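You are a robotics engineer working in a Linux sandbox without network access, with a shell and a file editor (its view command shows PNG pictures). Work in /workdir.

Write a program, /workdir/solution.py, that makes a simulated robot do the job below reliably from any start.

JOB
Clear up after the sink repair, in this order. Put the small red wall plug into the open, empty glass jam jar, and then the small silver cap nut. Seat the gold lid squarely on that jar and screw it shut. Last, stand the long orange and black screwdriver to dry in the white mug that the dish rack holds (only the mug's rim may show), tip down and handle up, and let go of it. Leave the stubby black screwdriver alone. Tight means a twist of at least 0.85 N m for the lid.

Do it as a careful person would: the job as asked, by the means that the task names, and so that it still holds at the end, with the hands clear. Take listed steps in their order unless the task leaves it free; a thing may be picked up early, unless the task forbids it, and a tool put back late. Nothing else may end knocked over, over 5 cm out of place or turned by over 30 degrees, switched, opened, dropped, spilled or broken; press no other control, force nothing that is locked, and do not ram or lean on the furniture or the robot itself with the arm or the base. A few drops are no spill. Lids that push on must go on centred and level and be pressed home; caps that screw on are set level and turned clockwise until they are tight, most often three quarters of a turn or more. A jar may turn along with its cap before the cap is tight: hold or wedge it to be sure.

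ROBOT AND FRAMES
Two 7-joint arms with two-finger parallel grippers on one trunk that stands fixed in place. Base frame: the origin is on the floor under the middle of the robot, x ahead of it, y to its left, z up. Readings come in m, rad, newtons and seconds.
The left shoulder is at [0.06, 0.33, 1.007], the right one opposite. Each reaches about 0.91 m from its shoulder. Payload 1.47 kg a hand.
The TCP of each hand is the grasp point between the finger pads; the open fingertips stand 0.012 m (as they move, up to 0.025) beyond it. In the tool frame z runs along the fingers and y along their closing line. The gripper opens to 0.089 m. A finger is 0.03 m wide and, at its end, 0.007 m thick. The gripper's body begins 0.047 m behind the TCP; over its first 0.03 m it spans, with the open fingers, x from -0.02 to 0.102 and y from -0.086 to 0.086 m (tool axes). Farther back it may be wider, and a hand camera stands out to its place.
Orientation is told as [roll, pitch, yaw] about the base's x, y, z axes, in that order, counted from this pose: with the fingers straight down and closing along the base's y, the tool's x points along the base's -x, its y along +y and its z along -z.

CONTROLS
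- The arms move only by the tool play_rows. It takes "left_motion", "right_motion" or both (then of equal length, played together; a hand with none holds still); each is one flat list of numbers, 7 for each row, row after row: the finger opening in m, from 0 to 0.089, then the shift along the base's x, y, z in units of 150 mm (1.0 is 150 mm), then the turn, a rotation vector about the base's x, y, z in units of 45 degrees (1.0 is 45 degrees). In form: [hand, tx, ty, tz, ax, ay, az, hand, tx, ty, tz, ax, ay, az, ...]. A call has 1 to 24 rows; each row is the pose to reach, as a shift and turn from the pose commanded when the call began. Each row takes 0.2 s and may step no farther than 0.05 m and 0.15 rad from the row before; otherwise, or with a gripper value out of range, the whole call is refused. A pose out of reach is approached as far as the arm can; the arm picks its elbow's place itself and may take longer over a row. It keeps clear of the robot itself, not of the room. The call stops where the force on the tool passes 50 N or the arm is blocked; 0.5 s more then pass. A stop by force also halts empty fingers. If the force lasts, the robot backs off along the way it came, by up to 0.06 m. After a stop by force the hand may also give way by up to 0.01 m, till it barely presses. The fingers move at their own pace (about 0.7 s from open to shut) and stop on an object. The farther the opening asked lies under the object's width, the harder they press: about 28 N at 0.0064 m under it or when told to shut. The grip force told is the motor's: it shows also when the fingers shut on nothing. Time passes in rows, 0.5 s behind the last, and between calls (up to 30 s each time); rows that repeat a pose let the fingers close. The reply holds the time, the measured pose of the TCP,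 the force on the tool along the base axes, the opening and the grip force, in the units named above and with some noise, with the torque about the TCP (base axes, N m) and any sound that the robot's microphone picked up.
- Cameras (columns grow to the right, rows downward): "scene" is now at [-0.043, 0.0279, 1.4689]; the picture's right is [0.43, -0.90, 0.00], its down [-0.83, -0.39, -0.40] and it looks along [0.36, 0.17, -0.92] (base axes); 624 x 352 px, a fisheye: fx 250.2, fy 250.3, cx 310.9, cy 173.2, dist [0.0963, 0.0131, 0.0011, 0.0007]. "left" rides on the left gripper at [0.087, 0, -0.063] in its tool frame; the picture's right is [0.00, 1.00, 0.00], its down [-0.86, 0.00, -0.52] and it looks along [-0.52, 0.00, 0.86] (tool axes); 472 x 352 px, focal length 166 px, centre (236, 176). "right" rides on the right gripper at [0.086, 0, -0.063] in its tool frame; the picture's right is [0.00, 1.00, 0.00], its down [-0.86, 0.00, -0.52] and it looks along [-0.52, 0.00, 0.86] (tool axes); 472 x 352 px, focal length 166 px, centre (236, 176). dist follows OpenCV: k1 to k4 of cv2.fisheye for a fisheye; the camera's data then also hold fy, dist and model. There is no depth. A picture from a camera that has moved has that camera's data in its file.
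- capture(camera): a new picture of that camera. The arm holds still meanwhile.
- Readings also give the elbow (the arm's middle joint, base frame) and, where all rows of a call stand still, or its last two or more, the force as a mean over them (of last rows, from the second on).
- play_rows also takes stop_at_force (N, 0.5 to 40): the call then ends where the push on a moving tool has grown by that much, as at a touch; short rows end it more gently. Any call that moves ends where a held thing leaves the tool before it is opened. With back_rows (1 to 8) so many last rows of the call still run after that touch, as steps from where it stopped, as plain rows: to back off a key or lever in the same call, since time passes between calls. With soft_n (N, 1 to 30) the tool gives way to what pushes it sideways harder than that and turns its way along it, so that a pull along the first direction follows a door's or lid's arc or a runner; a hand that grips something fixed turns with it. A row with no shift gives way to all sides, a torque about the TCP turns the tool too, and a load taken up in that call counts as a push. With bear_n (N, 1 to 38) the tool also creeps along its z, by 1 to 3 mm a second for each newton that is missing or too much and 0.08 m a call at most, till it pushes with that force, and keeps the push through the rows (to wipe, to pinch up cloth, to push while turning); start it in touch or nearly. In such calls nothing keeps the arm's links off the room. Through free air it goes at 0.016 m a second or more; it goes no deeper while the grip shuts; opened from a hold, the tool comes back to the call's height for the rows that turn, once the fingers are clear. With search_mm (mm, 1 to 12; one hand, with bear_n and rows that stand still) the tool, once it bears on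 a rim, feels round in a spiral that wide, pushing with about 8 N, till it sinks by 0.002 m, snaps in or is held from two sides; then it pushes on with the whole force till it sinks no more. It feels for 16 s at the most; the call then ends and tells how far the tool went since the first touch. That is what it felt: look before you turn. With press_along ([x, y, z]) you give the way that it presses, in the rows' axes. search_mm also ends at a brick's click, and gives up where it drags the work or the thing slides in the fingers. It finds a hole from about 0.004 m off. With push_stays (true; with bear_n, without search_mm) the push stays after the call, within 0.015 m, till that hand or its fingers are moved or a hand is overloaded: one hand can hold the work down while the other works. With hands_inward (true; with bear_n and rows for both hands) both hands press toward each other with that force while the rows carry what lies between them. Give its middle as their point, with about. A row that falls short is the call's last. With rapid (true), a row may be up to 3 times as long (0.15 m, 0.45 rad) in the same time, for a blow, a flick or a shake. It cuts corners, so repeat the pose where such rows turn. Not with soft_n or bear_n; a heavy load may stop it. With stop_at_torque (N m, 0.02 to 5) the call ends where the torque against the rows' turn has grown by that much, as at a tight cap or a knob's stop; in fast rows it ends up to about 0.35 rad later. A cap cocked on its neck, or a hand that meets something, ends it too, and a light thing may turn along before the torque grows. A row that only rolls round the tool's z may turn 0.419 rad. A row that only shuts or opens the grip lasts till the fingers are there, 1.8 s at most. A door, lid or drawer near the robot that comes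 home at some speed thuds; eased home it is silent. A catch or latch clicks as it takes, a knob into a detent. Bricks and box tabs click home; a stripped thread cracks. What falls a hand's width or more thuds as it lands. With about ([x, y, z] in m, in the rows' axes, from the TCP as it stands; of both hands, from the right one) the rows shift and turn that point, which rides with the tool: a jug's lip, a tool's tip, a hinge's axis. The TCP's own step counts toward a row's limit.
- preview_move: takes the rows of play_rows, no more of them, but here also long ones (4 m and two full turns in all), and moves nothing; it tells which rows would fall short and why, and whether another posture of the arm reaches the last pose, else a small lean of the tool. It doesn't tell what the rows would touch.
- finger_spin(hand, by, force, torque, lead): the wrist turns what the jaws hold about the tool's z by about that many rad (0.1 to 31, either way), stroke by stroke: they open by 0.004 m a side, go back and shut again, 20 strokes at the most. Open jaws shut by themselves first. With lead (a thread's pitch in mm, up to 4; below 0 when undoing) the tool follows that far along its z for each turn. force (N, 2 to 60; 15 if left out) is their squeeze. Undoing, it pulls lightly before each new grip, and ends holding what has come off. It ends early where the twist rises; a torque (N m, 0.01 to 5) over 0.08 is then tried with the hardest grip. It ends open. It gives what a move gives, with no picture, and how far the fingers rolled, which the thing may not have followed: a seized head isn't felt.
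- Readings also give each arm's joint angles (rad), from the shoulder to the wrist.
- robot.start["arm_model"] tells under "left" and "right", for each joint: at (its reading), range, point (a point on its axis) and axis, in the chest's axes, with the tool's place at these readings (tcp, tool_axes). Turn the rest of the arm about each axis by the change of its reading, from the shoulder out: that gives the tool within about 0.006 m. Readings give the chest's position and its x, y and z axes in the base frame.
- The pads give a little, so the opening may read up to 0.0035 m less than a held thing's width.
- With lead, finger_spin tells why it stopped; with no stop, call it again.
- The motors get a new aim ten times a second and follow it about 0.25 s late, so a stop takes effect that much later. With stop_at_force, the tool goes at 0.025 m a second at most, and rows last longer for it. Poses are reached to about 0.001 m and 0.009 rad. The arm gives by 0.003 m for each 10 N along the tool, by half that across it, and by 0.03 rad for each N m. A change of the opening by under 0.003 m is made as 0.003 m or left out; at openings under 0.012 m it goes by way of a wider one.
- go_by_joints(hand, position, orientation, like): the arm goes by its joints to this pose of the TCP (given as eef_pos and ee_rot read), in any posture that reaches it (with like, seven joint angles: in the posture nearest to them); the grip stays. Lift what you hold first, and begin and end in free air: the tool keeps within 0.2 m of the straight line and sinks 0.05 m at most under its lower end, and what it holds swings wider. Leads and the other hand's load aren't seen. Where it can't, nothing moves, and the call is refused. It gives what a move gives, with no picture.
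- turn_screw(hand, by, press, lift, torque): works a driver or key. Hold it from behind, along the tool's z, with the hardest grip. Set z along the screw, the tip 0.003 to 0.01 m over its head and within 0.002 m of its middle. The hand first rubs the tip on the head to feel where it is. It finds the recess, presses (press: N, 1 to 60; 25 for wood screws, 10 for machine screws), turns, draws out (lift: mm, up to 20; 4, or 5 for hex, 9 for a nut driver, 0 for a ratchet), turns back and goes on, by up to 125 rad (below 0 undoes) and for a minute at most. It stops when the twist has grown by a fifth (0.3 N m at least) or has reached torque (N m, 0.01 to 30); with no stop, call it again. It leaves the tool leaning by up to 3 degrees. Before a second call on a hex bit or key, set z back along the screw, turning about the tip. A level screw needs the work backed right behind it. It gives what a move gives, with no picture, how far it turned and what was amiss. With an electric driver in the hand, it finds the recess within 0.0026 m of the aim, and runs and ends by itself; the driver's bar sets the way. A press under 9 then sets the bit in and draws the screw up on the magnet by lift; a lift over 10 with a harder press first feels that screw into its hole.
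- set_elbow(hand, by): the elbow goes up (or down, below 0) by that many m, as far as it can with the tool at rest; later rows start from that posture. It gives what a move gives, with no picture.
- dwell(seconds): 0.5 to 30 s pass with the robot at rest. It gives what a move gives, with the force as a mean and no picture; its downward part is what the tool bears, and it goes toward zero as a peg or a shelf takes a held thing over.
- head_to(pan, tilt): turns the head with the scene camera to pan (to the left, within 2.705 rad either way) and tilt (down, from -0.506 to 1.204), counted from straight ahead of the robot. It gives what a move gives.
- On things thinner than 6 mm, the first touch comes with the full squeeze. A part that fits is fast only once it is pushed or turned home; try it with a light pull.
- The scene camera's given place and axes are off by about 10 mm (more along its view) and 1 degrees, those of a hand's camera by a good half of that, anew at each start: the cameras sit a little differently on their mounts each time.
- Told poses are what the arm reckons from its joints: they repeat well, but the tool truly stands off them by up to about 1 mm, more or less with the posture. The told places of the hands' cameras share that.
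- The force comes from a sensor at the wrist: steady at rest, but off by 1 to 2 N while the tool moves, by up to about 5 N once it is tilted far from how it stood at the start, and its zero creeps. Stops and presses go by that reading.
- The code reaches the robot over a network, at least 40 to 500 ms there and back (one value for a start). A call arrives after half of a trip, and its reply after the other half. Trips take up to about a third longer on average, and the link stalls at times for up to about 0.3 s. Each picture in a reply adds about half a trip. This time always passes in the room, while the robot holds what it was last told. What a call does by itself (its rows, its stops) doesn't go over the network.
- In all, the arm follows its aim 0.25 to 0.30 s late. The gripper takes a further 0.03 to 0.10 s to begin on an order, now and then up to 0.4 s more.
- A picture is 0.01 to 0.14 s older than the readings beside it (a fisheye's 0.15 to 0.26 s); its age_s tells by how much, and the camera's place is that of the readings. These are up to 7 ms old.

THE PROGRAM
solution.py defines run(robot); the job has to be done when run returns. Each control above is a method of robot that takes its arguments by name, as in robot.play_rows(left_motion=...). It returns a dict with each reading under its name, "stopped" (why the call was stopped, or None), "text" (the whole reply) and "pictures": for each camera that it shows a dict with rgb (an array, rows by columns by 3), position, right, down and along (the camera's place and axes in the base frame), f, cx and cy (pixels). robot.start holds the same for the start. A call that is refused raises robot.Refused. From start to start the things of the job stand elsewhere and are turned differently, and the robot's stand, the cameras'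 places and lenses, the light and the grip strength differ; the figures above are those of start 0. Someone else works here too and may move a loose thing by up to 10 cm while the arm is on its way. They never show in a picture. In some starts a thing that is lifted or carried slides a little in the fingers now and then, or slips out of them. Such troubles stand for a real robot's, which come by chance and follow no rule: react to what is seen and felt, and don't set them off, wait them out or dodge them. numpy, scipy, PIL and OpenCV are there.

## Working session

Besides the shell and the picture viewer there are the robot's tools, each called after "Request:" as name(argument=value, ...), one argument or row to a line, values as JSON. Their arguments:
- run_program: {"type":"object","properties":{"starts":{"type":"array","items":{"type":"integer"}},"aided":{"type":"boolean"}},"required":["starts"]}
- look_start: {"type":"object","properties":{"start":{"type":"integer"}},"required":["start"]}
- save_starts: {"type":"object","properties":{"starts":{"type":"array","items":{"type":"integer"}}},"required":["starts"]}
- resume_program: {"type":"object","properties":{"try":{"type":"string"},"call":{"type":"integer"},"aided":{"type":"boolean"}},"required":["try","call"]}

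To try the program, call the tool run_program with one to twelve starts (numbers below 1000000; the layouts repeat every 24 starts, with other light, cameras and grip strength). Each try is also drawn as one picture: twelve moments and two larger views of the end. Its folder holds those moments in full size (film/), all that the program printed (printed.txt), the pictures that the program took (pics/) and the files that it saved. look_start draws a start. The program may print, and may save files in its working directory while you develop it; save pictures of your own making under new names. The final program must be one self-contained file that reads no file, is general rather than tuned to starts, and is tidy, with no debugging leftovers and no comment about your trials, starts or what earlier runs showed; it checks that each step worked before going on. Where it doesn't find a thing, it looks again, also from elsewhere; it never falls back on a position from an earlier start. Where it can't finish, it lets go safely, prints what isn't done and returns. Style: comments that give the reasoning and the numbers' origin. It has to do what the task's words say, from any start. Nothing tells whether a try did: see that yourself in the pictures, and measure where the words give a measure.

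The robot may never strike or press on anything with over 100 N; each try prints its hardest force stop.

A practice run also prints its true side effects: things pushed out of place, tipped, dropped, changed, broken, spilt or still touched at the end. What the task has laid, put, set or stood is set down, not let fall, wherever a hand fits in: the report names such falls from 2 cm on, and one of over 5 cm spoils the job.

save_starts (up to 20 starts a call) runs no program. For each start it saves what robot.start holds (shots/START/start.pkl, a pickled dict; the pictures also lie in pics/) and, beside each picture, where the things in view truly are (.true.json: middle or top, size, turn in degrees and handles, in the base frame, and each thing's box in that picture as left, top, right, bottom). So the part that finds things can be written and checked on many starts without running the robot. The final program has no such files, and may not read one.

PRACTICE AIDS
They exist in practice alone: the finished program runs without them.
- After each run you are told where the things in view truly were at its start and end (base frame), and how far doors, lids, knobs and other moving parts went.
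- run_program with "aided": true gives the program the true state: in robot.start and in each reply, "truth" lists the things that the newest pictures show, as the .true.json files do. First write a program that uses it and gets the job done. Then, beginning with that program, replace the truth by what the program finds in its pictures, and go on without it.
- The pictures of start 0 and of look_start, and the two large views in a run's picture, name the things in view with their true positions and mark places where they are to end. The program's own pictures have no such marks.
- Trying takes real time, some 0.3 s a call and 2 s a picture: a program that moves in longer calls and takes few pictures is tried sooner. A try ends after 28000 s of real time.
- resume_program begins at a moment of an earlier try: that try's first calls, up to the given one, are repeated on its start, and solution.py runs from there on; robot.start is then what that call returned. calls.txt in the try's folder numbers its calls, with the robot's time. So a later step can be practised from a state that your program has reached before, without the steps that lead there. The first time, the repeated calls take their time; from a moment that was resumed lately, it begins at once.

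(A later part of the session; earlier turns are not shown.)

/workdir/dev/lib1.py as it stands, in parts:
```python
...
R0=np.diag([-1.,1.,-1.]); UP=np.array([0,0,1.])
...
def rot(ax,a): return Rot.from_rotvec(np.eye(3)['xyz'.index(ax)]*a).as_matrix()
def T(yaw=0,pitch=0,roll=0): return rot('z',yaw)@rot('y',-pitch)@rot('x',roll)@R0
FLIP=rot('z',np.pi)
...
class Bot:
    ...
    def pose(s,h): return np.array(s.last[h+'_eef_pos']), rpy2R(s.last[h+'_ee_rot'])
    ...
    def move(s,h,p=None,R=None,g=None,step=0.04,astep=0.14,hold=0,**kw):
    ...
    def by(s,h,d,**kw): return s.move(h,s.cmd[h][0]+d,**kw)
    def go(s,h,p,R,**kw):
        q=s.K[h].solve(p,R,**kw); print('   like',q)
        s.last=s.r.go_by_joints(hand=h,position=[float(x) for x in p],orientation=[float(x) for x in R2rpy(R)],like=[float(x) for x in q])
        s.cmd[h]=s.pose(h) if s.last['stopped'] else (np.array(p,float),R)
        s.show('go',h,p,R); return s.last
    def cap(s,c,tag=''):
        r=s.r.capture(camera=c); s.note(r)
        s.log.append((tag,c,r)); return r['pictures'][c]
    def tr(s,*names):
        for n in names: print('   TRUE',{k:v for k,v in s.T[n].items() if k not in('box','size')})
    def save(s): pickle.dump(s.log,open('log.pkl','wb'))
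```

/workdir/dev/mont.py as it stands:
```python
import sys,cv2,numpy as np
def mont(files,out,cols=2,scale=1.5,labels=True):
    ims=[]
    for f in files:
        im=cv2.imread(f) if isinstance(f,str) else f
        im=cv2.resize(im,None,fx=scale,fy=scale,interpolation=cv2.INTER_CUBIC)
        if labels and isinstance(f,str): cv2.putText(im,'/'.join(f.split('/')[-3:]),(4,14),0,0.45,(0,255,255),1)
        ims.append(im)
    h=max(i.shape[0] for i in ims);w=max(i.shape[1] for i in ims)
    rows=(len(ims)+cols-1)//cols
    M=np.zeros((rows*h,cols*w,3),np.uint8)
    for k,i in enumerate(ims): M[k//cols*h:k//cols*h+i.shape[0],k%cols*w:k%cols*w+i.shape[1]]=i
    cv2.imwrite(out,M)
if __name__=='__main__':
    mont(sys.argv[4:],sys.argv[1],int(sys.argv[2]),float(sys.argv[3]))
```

Request:
resume_program(
  try="006_start0",
  call=74,
  aided=true,
)

```text
start 0: the program ran to its end; ended at 112 s after 24 calls; force stops 0; side effects: none; picture: runs/007_start0/film.png
truly, at the start (base frame, m): wall plug middle [0.426, 0.092, 0.935], turned -113.0 degrees; empty jam jar middle [0.394, -0.103, 0.979], turned -117.0 degrees; cap nut middle [0.554, -0.064, 0.938], turned -40.0 degrees; cross screwdriver middle [0.47, 0.19, 0.945], turned 0.0 degrees; lid middle [0.47, 0.01, 0.937], turned 0.0 degrees; stubby screwdriver middle [0.44, -0.26, 0.946], turned 0.0 degrees; mug middle [0.737, 0.214, 1.005], turned 100.0 degrees
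truly, at the end (base frame, m): wall plug middle [0.389, -0.125, 0.938], turned -1.0 degrees; empty jam jar middle [0.391, -0.103, 0.979], turned -128.0 degrees; cap nut middle [0.392, -0.102, 0.942], turned -4.0 degrees; cross screwdriver middle [0.47, 0.19, 0.945], turned 0.0 degrees; lid middle [0.391, -0.103, 1.024], turned 9.0 degrees; stubby screwdriver middle [0.44, -0.26, 0.946], turned 0.0 degrees; dip bowl middle [0.655, -0.255, 0.96], turned 0.0 degrees; round table mat middle [0.675, -0.265, 0.931], turned 0.0 degrees; frying pan middle [0.56, -0.05, 0.703], turned 60.0 degrees; steel bowl middle [0.79, 0.03, 1.008], turned 0.0 degrees; nylon skimmer middle [0.835, -0.166, 1.091], turned -74.0 degrees; dish rack middle [0.782, 0.127, 1.025], turned 0.0 degrees
1, -0.01, 0.0] w 0.0795 0.1 j [0.3, -0.271, 0.262, 2.128, 0.079, 1.271, 2.22] []
[103.2] move right [ 0.394  -0.1036  1.0281] err [ 1.4 -0.5 -3.4] [-0.004 -0.004 -0.03 ] F [-0.1, 0.0, -0.5] M [0.01, -0.01, 0.0] w 0.0795 0.0 j [0.459, -0.255, 0.124, 2.129, 0.028, 1.265, 0.7] []
[104.9] move right [ 0.3938 -0.1026  1.0287] err [ 1.2  0.5 -2.8] [ 0.001 -0.005 -0.033] F [0.1, 2.9, 1.3] M [0.05, 0.01, 0.03] w 0.0645 27.9 j [0.459, -0.257, 0.126, 2.129, 0.031, 1.262, 0.703] []
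[106.4] move right [ 0.3947 -0.103   1.0281] err [ 2.1  0.1 -3.4] [-0.002 -0.008  0.561] F [1.3, 1.3, -0.3] M [0.08, 0.02, -0.05] w 0.0636 25.5 j [0.433, -0.26, 0.148, 2.135, 0.037, 1.257, 0.902] ['stopped in row 3 (right hand): the torque grew by the amount asked; the commanded pose is now the measured one']
   left [-1.6, 0.0, 0.0] [-0.05, 0.0, -0.03] [0.028, 1.508, 2.251]
   TRUE {'name': 'lid', 'centre': [0.392, -0.103, 1.024], 'yaw': 9.0, 'tilt': 0, 'foot_top_z': [1.016, 1.032]}
   TRUE {'name': 'empty jam jar', 'centre': [0.392, -0.103, 0.979], 'yaw': -128.0, 'tilt': 0, 'foot_top_z': [0.93, 1.028]}
[107.8] move right [ 0.3947 -0.103   1.0281] err [0. 0. 0.] [0.    0.    0.008] F [0.0, 0.0, -0.3] M [0.01, 0.0, 0.0] w 0.0852 0.0 j [0.433, -0.258, 0.147, 2.133, 0.037, 1.258, 0.894] []
[109.1] move right [ 0.3941 -0.1032  1.1276] err [-0.6 -0.2 -0.5] [ 0.002 -0.001  0.01 ] F [0.0, -0.1, -0.5] M [0.04, -0.01, 0.0] w 0.0852 0.0 j [0.422, -0.243, 0.147, 1.833, 0.033, 1.541, 0.894] []
   TRUE {'name': 'lid', 'centre': [0.391, -0.103, 1.024], 'yaw': 9.0, 'tilt': 0, 'foot_top_z': [1.016, 1.032]}
   TRUE {'name': 'empty jam jar', 'centre': [0.391, -0.103, 0.979], 'yaw': -128.0, 'tilt': 0, 'foot_top_z': [0.93, 1.028]}
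[110.5] move left [ 0.3894 -0.1001  0.9928] err [-0.5 -0.6  0.1] [ 0.003  0.001 -0.026] F [-1.1, 1.0, 0.1] M [0.02, 0.1, -0.05] w 0.0888 0.1 j [2.372, -0.984, -1.513, 2.566, -3.081, 0.862, 2.122] []
[111.5] move left [ 0.3894 -0.1001  0.9928] err [ 49.6536 -62.7309  -4.837 ] [ 0.003  0.001 -0.027] F [-1.1, 1.1, 0.0] M [-0.01, 0.09, -0.06] w 0.0888 0.0 j [2.372, -0.984, -1.513, 2.566, -3.081, 0.862, 2.122] ['left hand out of reach, approached as far as the arm can: row 1 (row 1: joint 5 at its end (1 is at the shoulder); short by 0.027 m and 0.0 rad)']
   TRUE {'name': 'lid', 'centre': [0.391, -0.103, 1.024], 'yaw': 9.0, 'tilt': 0, 'foot_top_z': [1.016, 1.031]}
   TRUE {'name': 'empty jam jar', 'centre': [0.391, -0.103, 0.979], 'yaw': -128.0, 'tilt': 0, 'foot_top_z': [0.93, 1.028]}
```

```bash
cd /workdir; cat $(ls -d runs/* | tail -1)/printed.txt | sed 's/ j \[[^]]*\]//' | head -40
```

```text
[86.1] move right [ 0.3938 -0.1038  1.0397] err [0. 0. 0.] [-0.002 -0.001 -0.   ] F [-2.8, -2.1, 8.0] M [-0.05, 0.16, -0.01] w 0.0639 27.6 []
   TRUE {'name': 'lid', 'centre': [0.394, -0.104, 1.025], 'yaw': 129.0, 'tilt': 0, 'foot_top_z': [1.018, 1.033]}
   TRUE {'name': 'empty jam jar', 'centre': [0.394, -0.104, 0.979], 'yaw': -116.0, 'tilt': 0, 'foot_top_z': [0.93, 1.028]}
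[88.0] move right [ 0.394  -0.1037  1.0394] err [ 0.2  0.1 -0.3] [0.002 0.001 0.001] F [-2.3, -2.2, 8.1] M [-0.09, -0.01, 0.05] w 0.0639 28.1 []
   left [-0.5, 1.2, 0.6] [0.06, 0.09, -0.05] [0.051, 1.51, 2.299]
   TRUE {'name': 'lid', 'centre': [0.394, -0.104, 1.025], 'yaw': 106.0, 'tilt': 0, 'foot_top_z': [1.017, 1.033]}
   TRUE {'name': 'empty jam jar', 'centre': [0.394, -0.104, 0.979], 'yaw': -117.0, 'tilt': 0, 'foot_top_z': [0.93, 1.028]}
[89.8] move right [ 0.3941 -0.1036  1.0392] err [ 0.1  0.1 -0.2] [-0.001  0.    -0.001] F [-2.2, -2.1, 8.1] M [-0.05, 0.0, 0.06] w 0.0639 28.1 []
   left [-0.1, 1.2, 0.6] [0.05, 0.07, -0.11] [0.051, 1.51, 2.299]
   TRUE {'name': 'lid', 'centre': [0.394, -0.104, 1.025], 'yaw': 83.0, 'tilt': 0, 'foot_top_z': [1.017, 1.032]}
   TRUE {'name': 'empty jam jar', 'centre': [0.394, -0.104, 0.979], 'yaw': -117.0, 'tilt': 0, 'foot_top_z': [0.93, 1.028]}
[91.5] move right [ 0.394  -0.1037  1.0392] err [-0.1 -0.1  0. ] [-0.001  0.     0.002] F [-0.3, -0.2, -0.4] M [0.04, -0.04, -0.01] w 0.0795 0.0 []
[93.3] move right [ 0.3939 -0.1034  1.0341] err [-0.2  0.2 -5.1] [-0.002 -0.002  0.   ] F [0.0, 0.0, -0.4] M [0.01, 0.01, 0.0] w 0.0795 0.1 []
[94.9] move right [ 0.3937 -0.1037  1.0342] err [-0.4 -0.1 -5. ] [-0.002 -0.002  0.   ] F [0.2, -0.4, -0.3] M [0.05, 0.03, 0.0] w 0.0648 28.0 []
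[97.2] move right [ 0.3935 -0.1035  1.0336] err [-0.6  0.1 -5.6] [-0.007 -0.002  0.017] F [-2.5, -2.0, 8.0] M [-0.06, 0.17, 0.46] w 0.0648 27.6 []
   left [-0.3, 3.0, 0.3] [0.06, -0.05, -0.46] [-0.005, 1.511, 2.231]
   TRUE {'name': 'lid', 'centre': [0.394, -0.104, 1.024], 'yaw': 38.0, 'tilt': 0, 'foot_top_z': [1.017, 1.032]}
   TRUE {'name': 'empty jam jar', 'centre': [0.394, -0.104, 0.979], 'yaw': -117.0, 'tilt': 0, 'foot_top_z': [0.93, 1.028]}
[99.8] move right [ 0.3926 -0.1031  1.0315] err [-0.9  0.4 -2.1] [ 0.009 -0.003  0.014] F [-4.5, -2.5, 6.9] M [-0.02, 0.03, 1.0] w 0.0636 25.2 []
   left [1.8, 2.0, 0.6] [0.07, 0.19, -0.96] [0.068, 1.508, 2.29]
   TRUE {'name': 'lid', 'centre': [0.393, -0.102, 1.024], 'yaw': 8.0, 'tilt': 0, 'foot_top_z': [1.016, 1.032]}
   TRUE {'name': 'empty jam jar', 'centre': [0.393, -0.102, 0.979], 'yaw': -128.0, 'tilt': 0, 'foot_top_z': [0.93, 1.028]}
[101.5] move right [ 0.393  -0.1034  1.0316] err [ 0.4 -0.3  0.1] [-0.002  0.    -0.004] F [0.0, 0.1, -0.1] M [0.01, -0.01, 0.0] w 0.0795 0.1 []
[103.2] move right [ 0.394  -0.1036  1.0281] err [ 1.4 -0.5 -3.4] [-0.004 -0.004 -0.03 ] F [-0.1, 0.0, -0.5] M [0.01, -0.01, 0.0] w 0.0795 0.0 []
[104.9] move right [ 0.3938 -0.1026  1.0287] err [ 1.2  0.5 -2.8] [ 0.001 -0.005 -0.033] F [0.1, 2.9, 1.3] M [0.05, 0.01, 0.03] w 0.0645 27.9 []
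[106.4] move right [ 0.3947 -0.103   1.0281] err [ 2.1  0.1 -3.4] [-0.002 -0.008  0.561] F [1.3, 1.3, -0.3] M [0.08, 0.02, -0.05] w 0.0636 25.5 ['stopped in row 3 (right hand): the torque grew by the amount asked; the commanded pose is now the measured one']
   left [-1.6, 0.0, 0.0] [-0.05, 0.0, -0.03] [0.028, 1.508, 2.251]
   TRUE {'name': 'lid', 'centre': [0.392, -0.103, 1.024], 'yaw': 9.0, 'tilt': 0, 'foot_top_z': [1.016, 1.032]}
   TRUE {'name': 'empty jam jar', 'centre': [0.392, -0.103, 0.979], 'yaw': -128.0, 'tilt': 0, 'foot_top_z': [0.93, 1.028]}
[107.8] move right [ 0.3947 -0.103   1.0281] err [0. 0. 0.] [0.    0.    0.008] F [0.0, 0.0, -0.3] M [0.01, 0.0, 0.0] w 0.0852 0.0 []
[109.1] move right [ 0.3941 -0.1032  1.1276] err [-0.6 -0.2 -0.5] [ 0.002 -0.001  0.01 ] F [0.0, -0.1, -0.5] M [0.04, -0.01, 0.0] w 0.0852 0.0 []
   TRUE {'name': 'lid', 'centre': [0.391, -0.103, 1.024], 'yaw': 9.0, 'tilt': 0, 'foot_top_z': [1.016, 1.032]}
   TRUE {'name': 'empty jam jar', 'centre': [0.391, -0.103, 0.979], 'yaw': -128.0, 'tilt': 0, 'foot_top_z': [0.93, 1.028]}
[110.5] move left [ 0.3894 -0.1001  0.9928] err [-0.5 -0.6  0.1] [ 0.003  0.001 -0.026] F [-1.1, 1.0, 0.1] M [0.02, 0.1, -0.05] w 0.0888 0.1 []
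[111.5] move left [ 0.3894 -0.1001  0.9928] err [ 49.6536 -62.7309  -4.837 ] [ 0.003  0.001 -0.027] F [-1.1, 1.1, 0.0] M [-0.01, 0.09, -0.06] w 0.0888 0.0 ['left hand out of reach, approached as far as the arm can: row 1 (row 1: joint 5 at its end (1 is at the shoulder); short by 0.027 m and 0.0 rad)']
   TRUE {'name': 'lid', 'centre': [0.391, -0.103, 1.024], 'yaw': 9.0, 'tilt': 0, 'foot_top_z': [1.016, 1.031]}
   TRUE {'name': 'empty jam jar', 'centre': [0.391, -0.103, 0.979], 'yaw': -128.0, 'tilt': 0, 'foot_top_z': [0.93, 1.028]}
```

```bash
cd /workdir; P=runs/007_start0/pics; python3 - <<'E'
import sys,glob,cv2
sys.path.insert(0,'dev')
from mont import mont
f=sorted(glob.glob('runs/007_start0/pics/*left.png'))
ims=[cv2.imread('runs/006_start0/pics/076_left.png')]+[cv2.imread(x) for x in (f[-8],f[-4],f[-1])]
mont([i[90:300,130:350] for i in ims],'/tmp/a.png',2,4)
print(f)
E
```

```text
['runs/007_start0/pics/089_left.png', 'runs/007_start0/pics/092_left.png', 'runs/007_start0/pics/094_left.png', 'runs/007_start0/pics/097_left.png', 'runs/007_start0/pics/103_left.png', 'runs/007_start0/pics/105_left.png', 'runs/007_start0/pics/112_left.png', 'runs/007_start0/pics/115_left.png', 'runs/007_start0/pics/118_left.png']
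```

View /tmp/a.png

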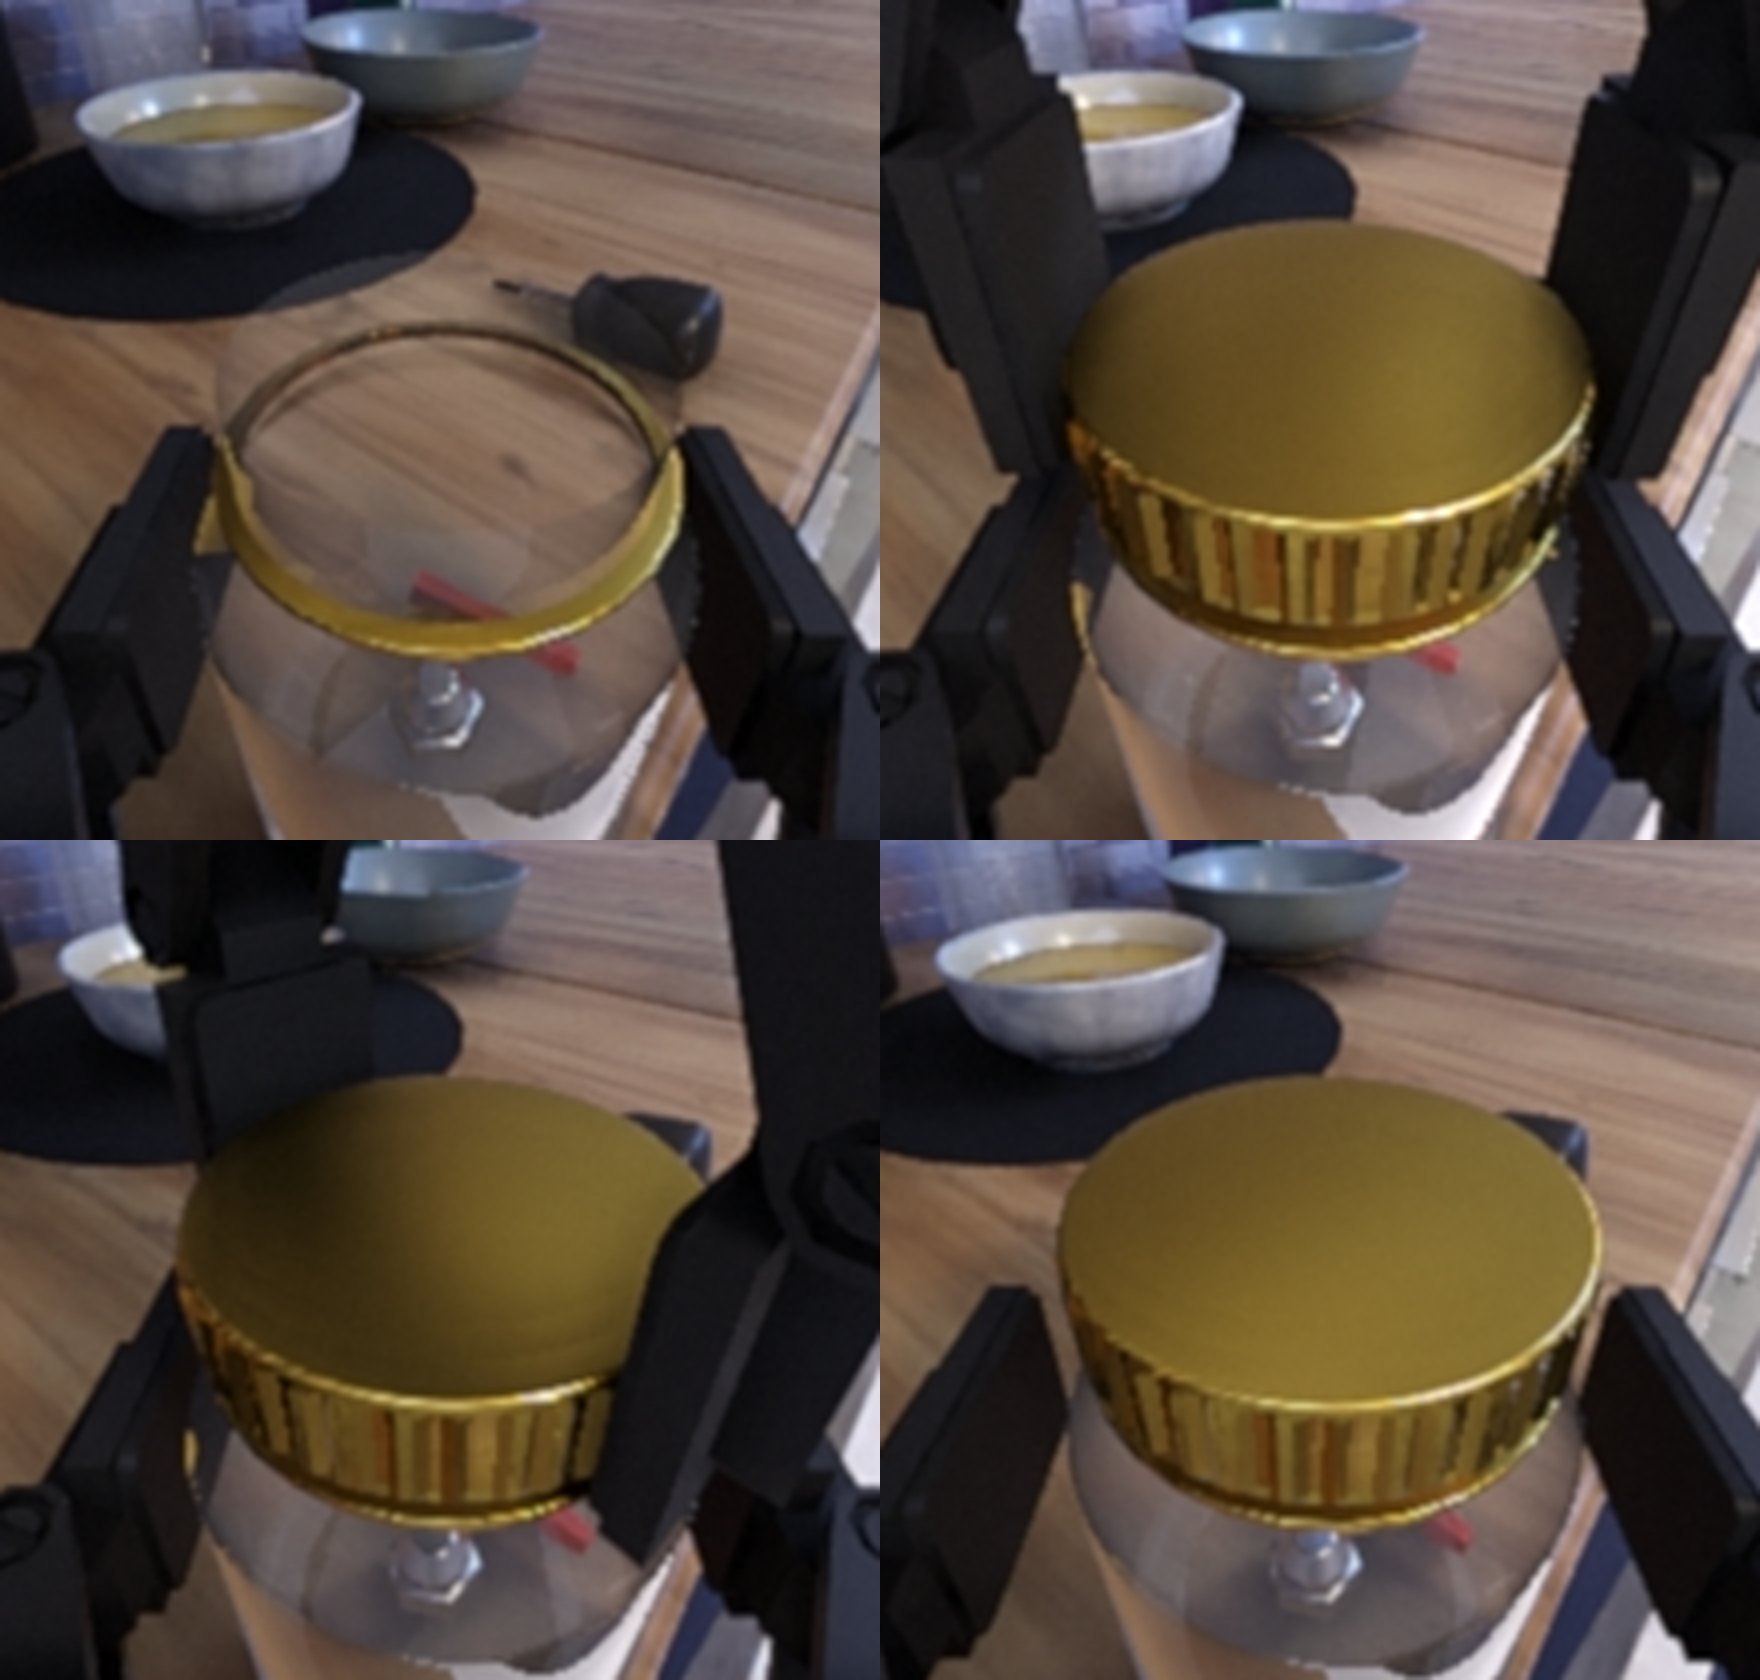

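```bash
cd /workdir; cat dev/lib1.py > solution.py; cat >> solution.py <<'E'
def run(robot):
    b=Bot(robot); h='left'; top=0.93
    robot.head_to(pan=0.2,tilt=0.6)
    b.go('right',[0.35,-0.35,1.2],R0)
    pit=0.17
    R=T(0,pit); g=np.array([0.368+0.04,0.19,0.9455])
    p=g-R[:,2]*0.013
    b.go(h,p+UP*0.1,R); b.move(h,g=0.06); b.cap(h)
    b.move(h,p,hold=1); b.move(h,g=0); b.cap(h); b.tr('cross screwdriver')
    tipT=R.T@(np.array([0.572,0.19,0.9455])-p); dT=R.T@np.array([1,0,0.])
    b.by(h,UP*0.2); b.cap(h); b.tr('cross screwdriver')
    mug=np.array([0.733,0.199,1.051]); az=-0.7
    def at(tipP,lean):
        R=T(az,np.pi/2-pit-lean)@FLIP
        return tipP-R@tipT,R
    u=np.array([np.cos(az),np.sin(az),0])
    p,R=at(np.array([0.55,0.25,1.12]),0); print(R@dT)
    b.go(h,p,R,q3s=(-0.6,-0.9,-1.2,0.6)); b.cap(h); b.cap('scene'); b.tr('cross screwdriver')
    t0=mug+u*0.012
    b.move(h,*at(t0+UP*0.06,0),hold=1); b.cap(h); b.cap('scene'); b.tr('cross screwdriver')
    b.move(h,*at(t0-UP*0.07,0.05),hold=1); b.cap(h); b.cap('scene'); b.tr('cross screwdriver')
    b.move(h,*at(t0-UP*0.1,0.05),step=0.003,stop_at_force=3); b.cap(h); b.cap('scene'); b.tr('cross screwdriver','mug')
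    p,R=b.pose(h); tp=p+R@tipT; print('tip',tp)
    b.move(h,*at(tp+UP*0.001,0.35),astep=0.02,stop_at_force=1.5); b.cap(h); b.cap('scene'); b.tr('cross screwdriver','mug')
    b.move(h,g=0.036); b.cap(h); b.tr('cross screwdriver','mug')
    b.move(h,g=0.05); b.cap(h); b.tr('cross screwdriver','mug')
    b.by(h,-0.08*b.cmd[h][1][:,2],step=0.02); b.cap(h); b.cap('scene'); b.tr('cross screwdriver','mug')
    robot.dwell(seconds=10); b.cap(h); b.tr('cross screwdriver','mug')
    b.save()
E
```

```text
(no output)
```

Request:
run_program(
  starts=[0],
  aided=true,
)

```text
start 0: the program ran to its end; ended at 40 s after 34 calls; force stops 0; side effects: none; picture: runs/008_start0/film.png
truly, at the start (base frame, m): wall plug middle [0.426, 0.092, 0.935], turned -113.0 degrees; empty jam jar middle [0.394, -0.103, 0.979], turned -117.0 degrees; cap nut middle [0.554, -0.064, 0.938], turned -40.0 degrees; cross screwdriver middle [0.47, 0.19, 0.945], turned 0.0 degrees; lid middle [0.47, 0.01, 0.937], turned 0.0 degrees; stubby screwdriver middle [0.44, -0.26, 0.946], turned 0.0 degrees; mug middle [0.737, 0.214, 1.005], turned 100.0 degrees
truly, at the end (base frame, m): wall plug middle [0.426, 0.092, 0.935], turned -113.0 degrees; empty jam jar middle [0.394, -0.103, 0.979], turned -117.0 degrees; cap nut middle [0.554, -0.064, 0.938], turned -40.0 degrees; cross screwdriver middle [0.761, 0.181, 1.058], turned 143.0 degrees; rack mug top [0.735, 0.2, 0.964], turned 65.0 degrees; mug middle [0.737, 0.214, 1.005], turned 100.0 degrees; green beaker middle [0.835, 0.24, 1.053], turned 0.0 degrees; dish rack middle [0.782, 0.127, 1.025], turned 0.0 degrees; pink chopping board middle [0.909, 0.19, 1.071], turned 0.0 degrees; steel bowl middle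 [0.79, 0.03, 1.008], turned 0.0 degrees; stubby screwdriver middle [0.44, -0.26, 0.946], turned 0.0 degrees; sink tap spout middle [0.787, 0.563, 1.202], turned to 0.0 degrees (shut 0.0, open 60.0); sink tap lever middle [0.865, 0.503, 1.002], turned to 0.0 degrees (shut 0.0, open 40.0); yellow sponge middle [0.9, 0.46, 0.948]; lid middle [0.47, 0.01, 0.937], turned 0.0 degrees; nylon spatula middle [0.878, -0.119, 1.124], turned 7.0 degrees
truly, parts that move: sink tap spout turns from 0 (shut) to 60 (open) degrees: 0 at the start, 0 to 0 on the way, 0 at the end; glass wall cupboard flap turns from 0 (shut) to 85 (open) degrees: 0 at the start, 0 to 0 on the way, 0 at the end; sink tap lever turns from 0 (shut) to 40 (open) degrees: 0 at the start, 0 to 0 on the way, 0 at the end
eft [0.7425 0.1913 1.1321] err [-34.6136  29.0335   5.5048] [-0.176 -0.208  0.003] F [-0.5, 0.7, 1.6] M [0.06, 0.15, -0.11] w 0.0336 28.1 j [0.456, 0.236, -0.412, 1.759, 1.784, 0.663, -1.909] ["stopped in row 3 (left hand): the force on the tool changed by as much as was asked; the commanded pose now lies on the row's line, as far along as the tool got"]
   TRUE {'name': 'cross screwdriver', 'centre': [0.748, 0.186, 1.067], 'yaw': 142.0, 'tilt': 85, 'foot_top_z': [0.964, 1.17], 'handles': [[0.752, 0.183, 1.123]]}
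   TRUE {'name': 'mug', 'centre': [0.737, 0.214, 1.005], 'yaw': 100.0, 'tilt': 0, 'foot_top_z': [0.958, 1.051], 'handles': [[0.765, 0.263, 1.011]]}
[25.9] move left [0.7425 0.1911 1.1312] err [ 0.  -0.2 -0.9] [ 0.006  0.01  -0.001] F [-0.7, 0.6, 0.7] M [0.05, 0.12, -0.09] w 0.0351 0.0 j [0.457, 0.236, -0.414, 1.756, 1.763, 0.66, -1.888] []
   TRUE {'name': 'cross screwdriver', 'centre': [0.761, 0.181, 1.058], 'yaw': 143.0, 'tilt': 46, 'foot_top_z': [0.972, 1.143], 'handles': [[0.793, 0.156, 1.097]]}
   TRUE {'name': 'mug', 'centre': [0.737, 0.214, 1.005], 'yaw': 100.0, 'tilt': 0, 'foot_top_z': [0.958, 1.051], 'handles': [[0.764, 0.263, 1.011]]}
[27.1] move left [0.7425 0.1912 1.1313] err [ 0.  -0.1 -0.8] [0.006 0.01  0.001] F [-0.4, 0.5, 0.6] M [0.05, 0.13, -0.09] w 0.0504 0.0 j [0.457, 0.236, -0.414, 1.756, 1.763, 0.66, -1.888] []
   TRUE {'name': 'cross screwdriver', 'centre': [0.761, 0.181, 1.058], 'yaw': 143.0, 'tilt': 46, 'foot_top_z': [0.972, 1.143], 'handles': [[0.793, 0.156, 1.097]]}
   TRUE {'name': 'mug', 'centre': [0.737, 0.214, 1.005], 'yaw': 100.0, 'tilt': 0, 'foot_top_z': [0.958, 1.051], 'handles': [[0.764, 0.263, 1.011]]}
[29.0] move left [0.6824 0.2413 1.1511] err [-0.6693  0.1703 -0.6212] [ 0.006  0.007 -0.004] F [-0.7, 0.7, 0.6] M [0.04, 0.12, -0.09] w 0.0504 0.1 j [0.426, 0.002, -0.442, 1.972, 1.651, 0.691, -1.892] []
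   TRUE {'name': 'cross screwdriver', 'centre': [0.761, 0.181, 1.058], 'yaw': 143.0, 'tilt': 46, 'foot_top_z': [0.972, 1.143], 'handles': [[0.793, 0.156, 1.097]]}
   TRUE {'name': 'mug', 'centre': [0.737, 0.214, 1.005], 'yaw': 100.0, 'tilt': 0, 'foot_top_z': [0.958, 1.051], 'handles': [[0.764, 0.263, 1.011]]}
   TRUE {'name': 'cross screwdriver', 'centre': [0.761, 0.181, 1.058], 'yaw': 143.0, 'tilt': 46, 'foot_top_z': [0.972, 1.143], 'handles': [[0.793, 0.156, 1.097]]}
   TRUE {'name': 'mug', 'centre': [0.737, 0.214, 1.005], 'yaw': 100.0, 'tilt': 0, 'foot_top_z': [0.958, 1.051], 'handles': [[0.764, 0.263, 1.011]]}
```

```bash
cd /workdir; D=$(ls -d runs/* | tail -1); cat $D/printed.txt | head -22; python3 dev/mont.py /tmp/a.png 4 0.8 $(ls $D/pics/*.png | tail -n +4)
```

```text
   like [ 0.6297 -0.5904 -0.4     1.8294 -0.2279  1.8579 -2.9152]
[3.7] go right [ 0.3506 -0.349   1.2003] err [0.6 1.  0.3] [-0.    -0.004 -0.004] F [-0.2, -0.1, -0.1] M [0.02, -0.03, 0.0] w 0.0888 0.1 j [0.632, -0.59, -0.4, 1.829, -0.229, 1.855, -2.908] []
   like [ 0.4253 -0.4902  0.      2.2844 -0.0753  1.1928 -2.6941]
[5.3] go left [0.4056 0.1903 1.0583] err [-0.2006  0.3    -0.0126] [0.    0.004 0.   ] F [0.1, 0.3, 0.7] M [-0.03, 0.03, -0.01] w 0.0888 0.1 j [0.429, -0.487, -0.003, 2.281, -0.075, 1.197, -2.693] []
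[6.6] move left [0.4055 0.1903 1.0585] err [-0.3006  0.3     0.1874] [0.    0.003 0.   ] F [0.0, 0.3, 0.6] M [-0.03, 0.04, -0.01] w 0.06 0.0 j [0.429, -0.489, -0.003, 2.281, -0.075, 1.197, -2.693] []
[8.2] move left [0.4054 0.1901 0.9584] err [-0.4006  0.1     0.0874] [0.    0.004 0.   ] F [0.3, 0.8, 0.5] M [-0.11, 0.06, -0.02] w 0.06 0.0 j [0.433, -0.431, -0.014, 2.527, -0.094, 0.897, -2.667] []
[9.5] move left [0.4053 0.19   0.9585] err [-0.5006  0.      0.1874] [0.    0.004 0.   ] F [0.0, 0.4, 0.5] M [-0.11, 0.04, -0.02] w 0.0336 28.2 j [0.433, -0.433, -0.014, 2.527, -0.094, 0.897, -2.667] []
   TRUE {'name': 'cross screwdriver', 'centre': [0.47, 0.19, 0.945], 'yaw': 0.0, 'tilt': 0, 'foot_top_z': [0.93, 0.961], 'handles': [[0.413, 0.19, 0.945]]}
[11.4] move left [0.4061 0.1899 1.1579] err [ 0.2994 -0.1    -0.4126] [0.    0.006 0.   ] F [-0.2, 0.1, -0.1] M [0.01, 0.02, 0.0] w 0.0336 28.0 j [0.456, -0.438, -0.021, 1.957, -0.079, 1.475, -2.704] []
   TRUE {'name': 'cross screwdriver', 'centre': [0.471, 0.19, 1.145], 'yaw': 0.0, 'tilt': 0, 'foot_top_z': [1.13, 1.161], 'handles': [[0.414, 0.19, 1.145]]}
[-0. -0. -1.]
   like [ 0.8504 -0.7294 -0.6     2.2757  0.8234  0.3115 -1.2448]
[15.0] go left [0.5402 0.2588 1.2864] err [-0.0004  0.5459  0.2006] [ 0.001 -0.003 -0.001] F [-0.8, 1.1, 0.3] M [0.1, 0.18, -0.11] w 0.0336 28.4 j [0.412, -0.579, -0.339, 2.224, 1.222, 0.555, -1.485] []
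   TRUE {'name': 'cross screwdriver', 'centre': [0.55, 0.25, 1.221], 'yaw': 110.0, 'tilt': 90, 'foot_top_z': [1.119, 1.323], 'handles': [[0.551, 0.25, 1.278]]}
[17.6] move left [0.7325 0.1994 1.2765] err [ 0.1215 -0.1235 -0.6994] [ 0.001 -0.002  0.003] F [-1.1, 1.0, 0.0] M [0.07, 0.17, -0.09] w 0.0336 28.1 j [0.49, 0.136, -0.464, 1.59, 1.536, 0.667, -1.587] []
   TRUE {'name': 'cross screwdriver', 'centre': [0.742, 0.191, 1.212], 'yaw': 110.0, 'tilt': 90, 'foot_top_z': [1.11, 1.314], 'handles': [[0.743, 0.191, 1.269]]}
[19.7] move left [0.7388 0.1946 1.1473] err [ 0.0561  0.438  -0.332 ] [ 0.    -0.003  0.004] F [-0.8, 0.8, 0.0] M [0.07, 0.16, -0.09] w 0.0336 27.7 j [0.457, 0.209, -0.419, 1.766, 1.796, 0.674, -1.92] []
   TRUE {'name': 'cross screwdriver', 'centre': [0.746, 0.188, 1.082], 'yaw': 139.0, 'tilt': 87, 'foot_top_z': [0.979, 1.185], 'handles': [[0.749, 0.186, 1.139]]}
[22.4] move left [0.7388 0.1941 1.1317] err [ 0.0561 -0.062  14.068 ] [ 0.    -0.003  0.002] F [-0.4, 0.7, 1.0] M [0.04, 0.1, -0.12] w 0.0336 28.0 j [0.45, 0.222, -0.414, 1.787, 1.84, 0.682, -1.97] ["stopped in row 8 (left hand): the force on the tool changed by as much as was asked; the commanded pose now lies on the row's line, as far along as the tool got"]
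   TRUE {'name': 'cross screwdriver', 'centre': [0.746, 0.188, 1.067], 'yaw': 139.0, 'tilt': 87, 'foot_top_z': [0.964, 1.169], 'handles': [[0.749, 0.186, 1.123]]}
   TRUE {'name': 'mug', 'centre': [0.737, 0.214, 1.005], 'yaw': 100.0, 'tilt': 0, 'foot_top_z': [0.958, 1.051], 'handles': [[0.765, 0.263, 1.011]]}
tip [0.7427 0.1912 0.9651]
```

View /tmp/a.png

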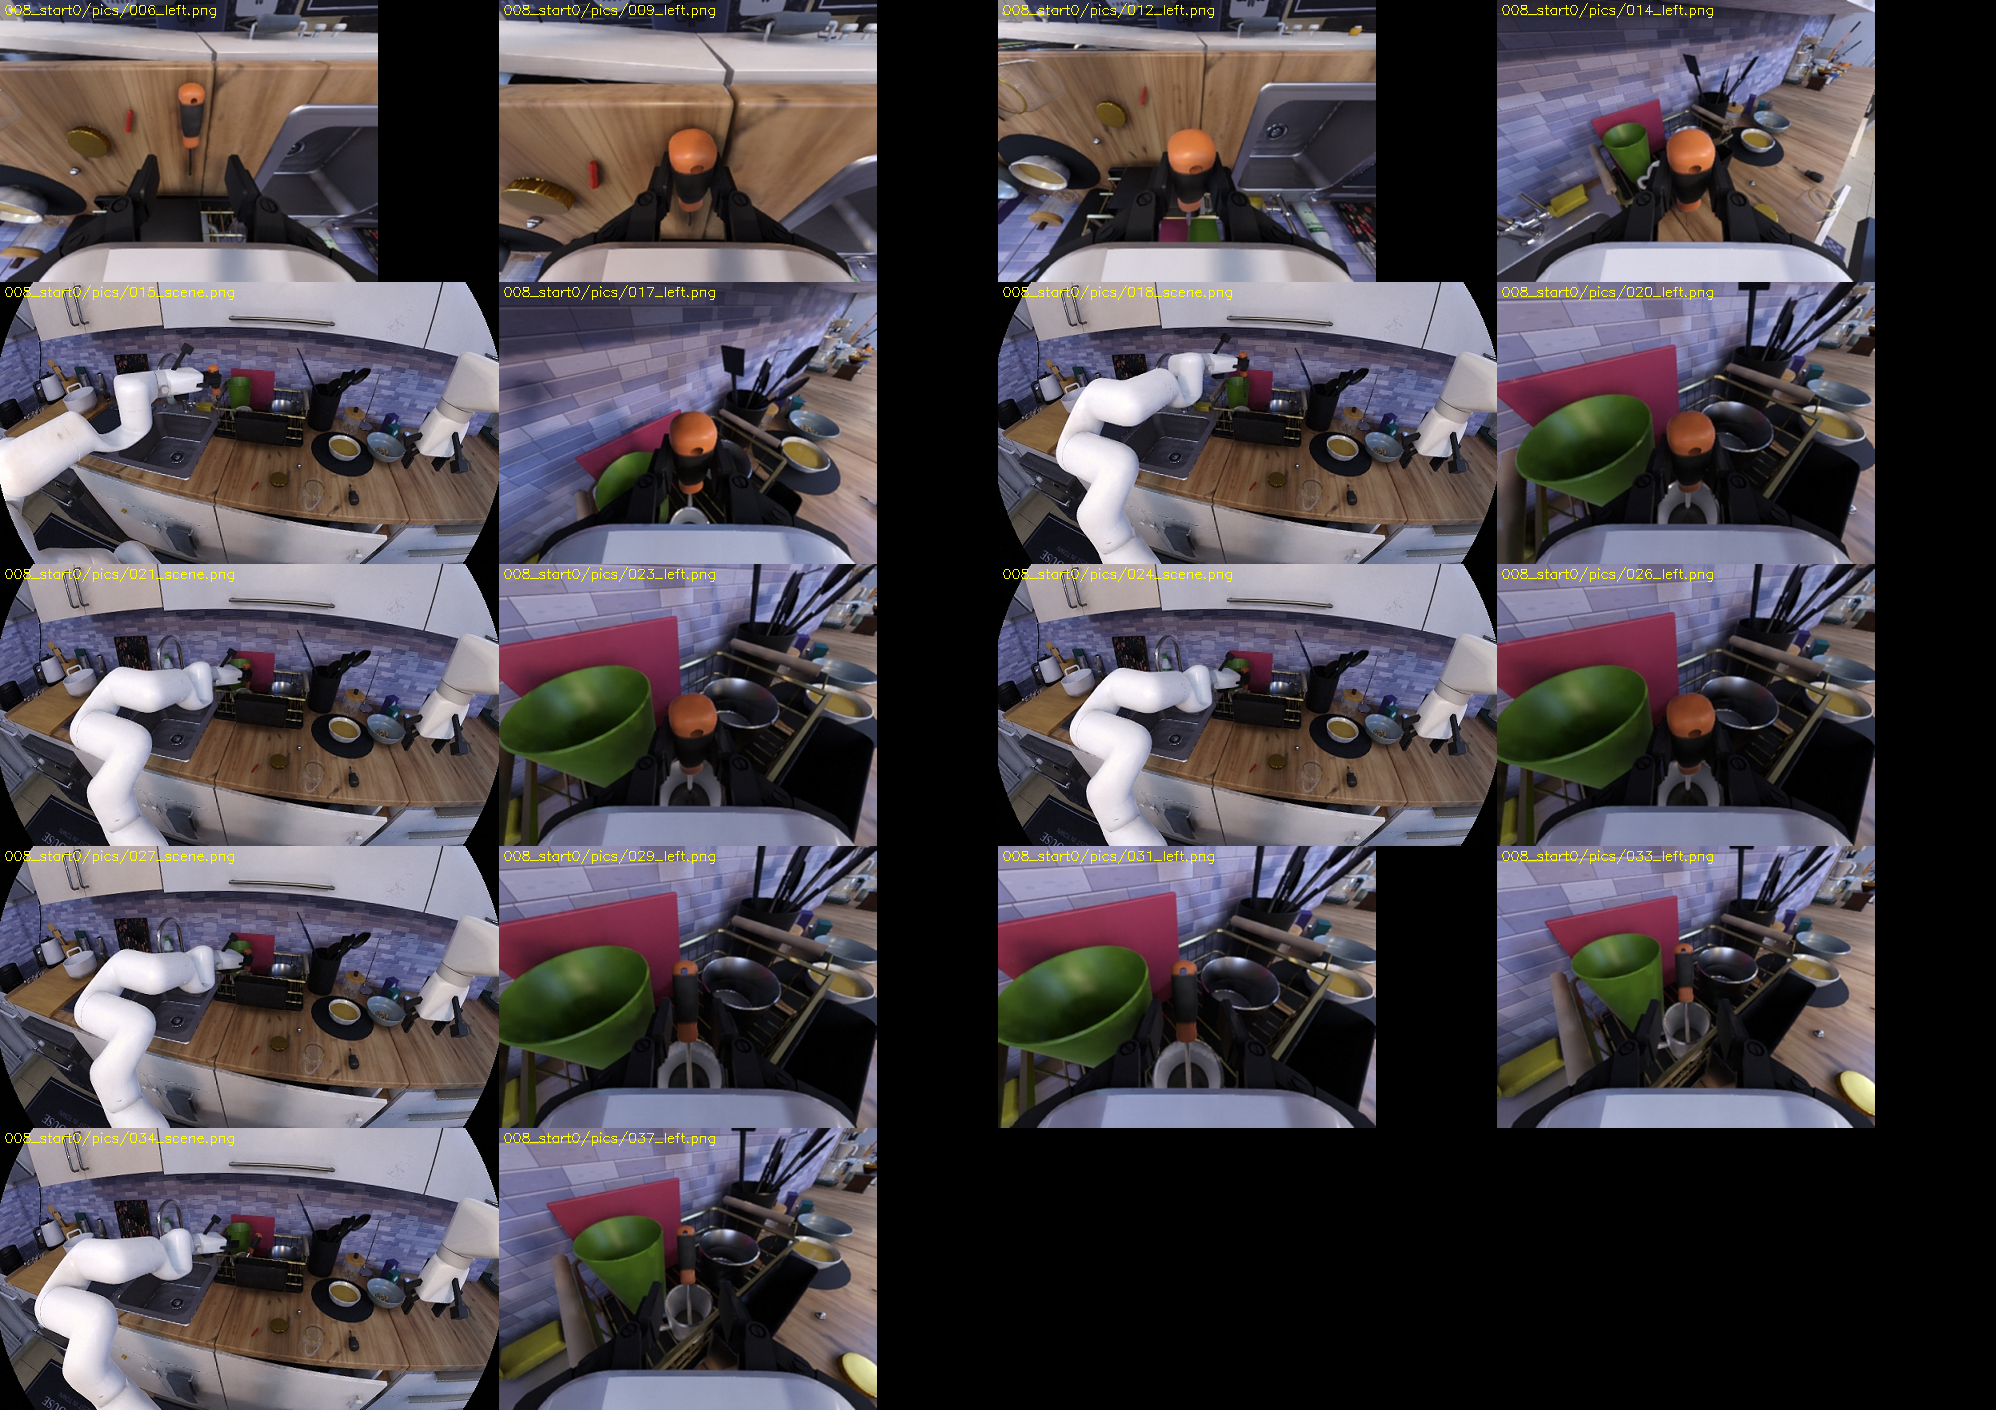

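```bash
cd /workdir; cat runs/008_start0/calls.txt | tr '\n' ';'; cat > /tmp/body.py <<'E'
def run(robot):
    b=Bot(robot); h='left'; top=0.93; b.grip[h]=0
    pit=0.17
    R=T(0,pit); g=np.array([0.368+0.04,0.19,0.9455]); p=g-R[:,2]*0.013
    tipT=R.T@(np.array([0.572,0.19,0.9455])-p)
    mug=np.array([0.735,0.2,1.051]); az=-0.7
    def at(tipP,lean):
        R=rot('y',-lean)@T(az,np.pi/2-pit)@FLIP
        return tipP-R@tipT,R
    lean=np.radians(LEAN); x=0.682+0.1185*np.tan(lean)+0.023/np.cos(lean)
    t0=np.array([x,mug[1],1.051]); print('tip x rel',x-mug[0])
    b.move(h,*at(t0+UP*0.05+[0.005,0,0],0),hold=1)
    b.move(h,*at(t0-UP*0.07,lean*0.6),hold=1)
    b.move(h,*at(t0-UP*0.083,lean),hold=3)
    b.by(h,[-0.012,0,0],step=0.001,stop_at_force=2); b.cap(h); b.tr('cross screwdriver')
    b.by(h,[0.001,0,0]); 
    b.by(h,-UP*0.015,step=0.002,stop_at_force=3); b.cap(h); b.tr('cross screwdriver')
    p,R=b.pose(h); tp=p+R@tipT; print('tip',tp)
    b.move(h,g=0.038); b.cap(h); b.tr('cross screwdriver')
    b.move(h,g=0.055); b.cap(h); b.tr('cross screwdriver')
    b.by(h,-0.08*b.cmd[h][1][:,2]+0.01*UP,step=0.02); b.cap(h); b.tr('cross screwdriver')
    robot.dwell(seconds=20); b.cap(h); b.tr('cross screwdriver','mug')
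E
(cat dev/lib1.py; echo LEAN=12; cat /tmp/body.py) > solution.py
```

```text
1 1.5 s head_to;2 3.7 s go_by_joints;3 5.3 s go_by_joints;4 6.6 s play_rows;5 6.7 s capture;6 8.2 s play_rows;7 9.5 s play_rows;8 9.7 s capture;9 11.4 s play_rows;10 11.5 s capture;11 15.0 s go_by_joints;12 15.2 s capture;13 15.4 s capture;14 17.6 s play_rows;15 17.8 s capture;16 17.9 s capture;17 19.7 s play_rows;18 19.9 s capture;19 20.1 s capture;20 22.4 s play_rows;21 22.5 s capture;22 22.7 s capture;23 24.1 s play_rows;24 24.2 s capture;25 24.4 s capture;26 25.9 s play_rows;27 26.0 s capture;28 27.1 s play_rows;29 27.2 s capture;30 29.0 s play_rows;31 29.1 s capture;32 29.3 s capture;33 40.0 s dwell;34 40.1 s capture;
```

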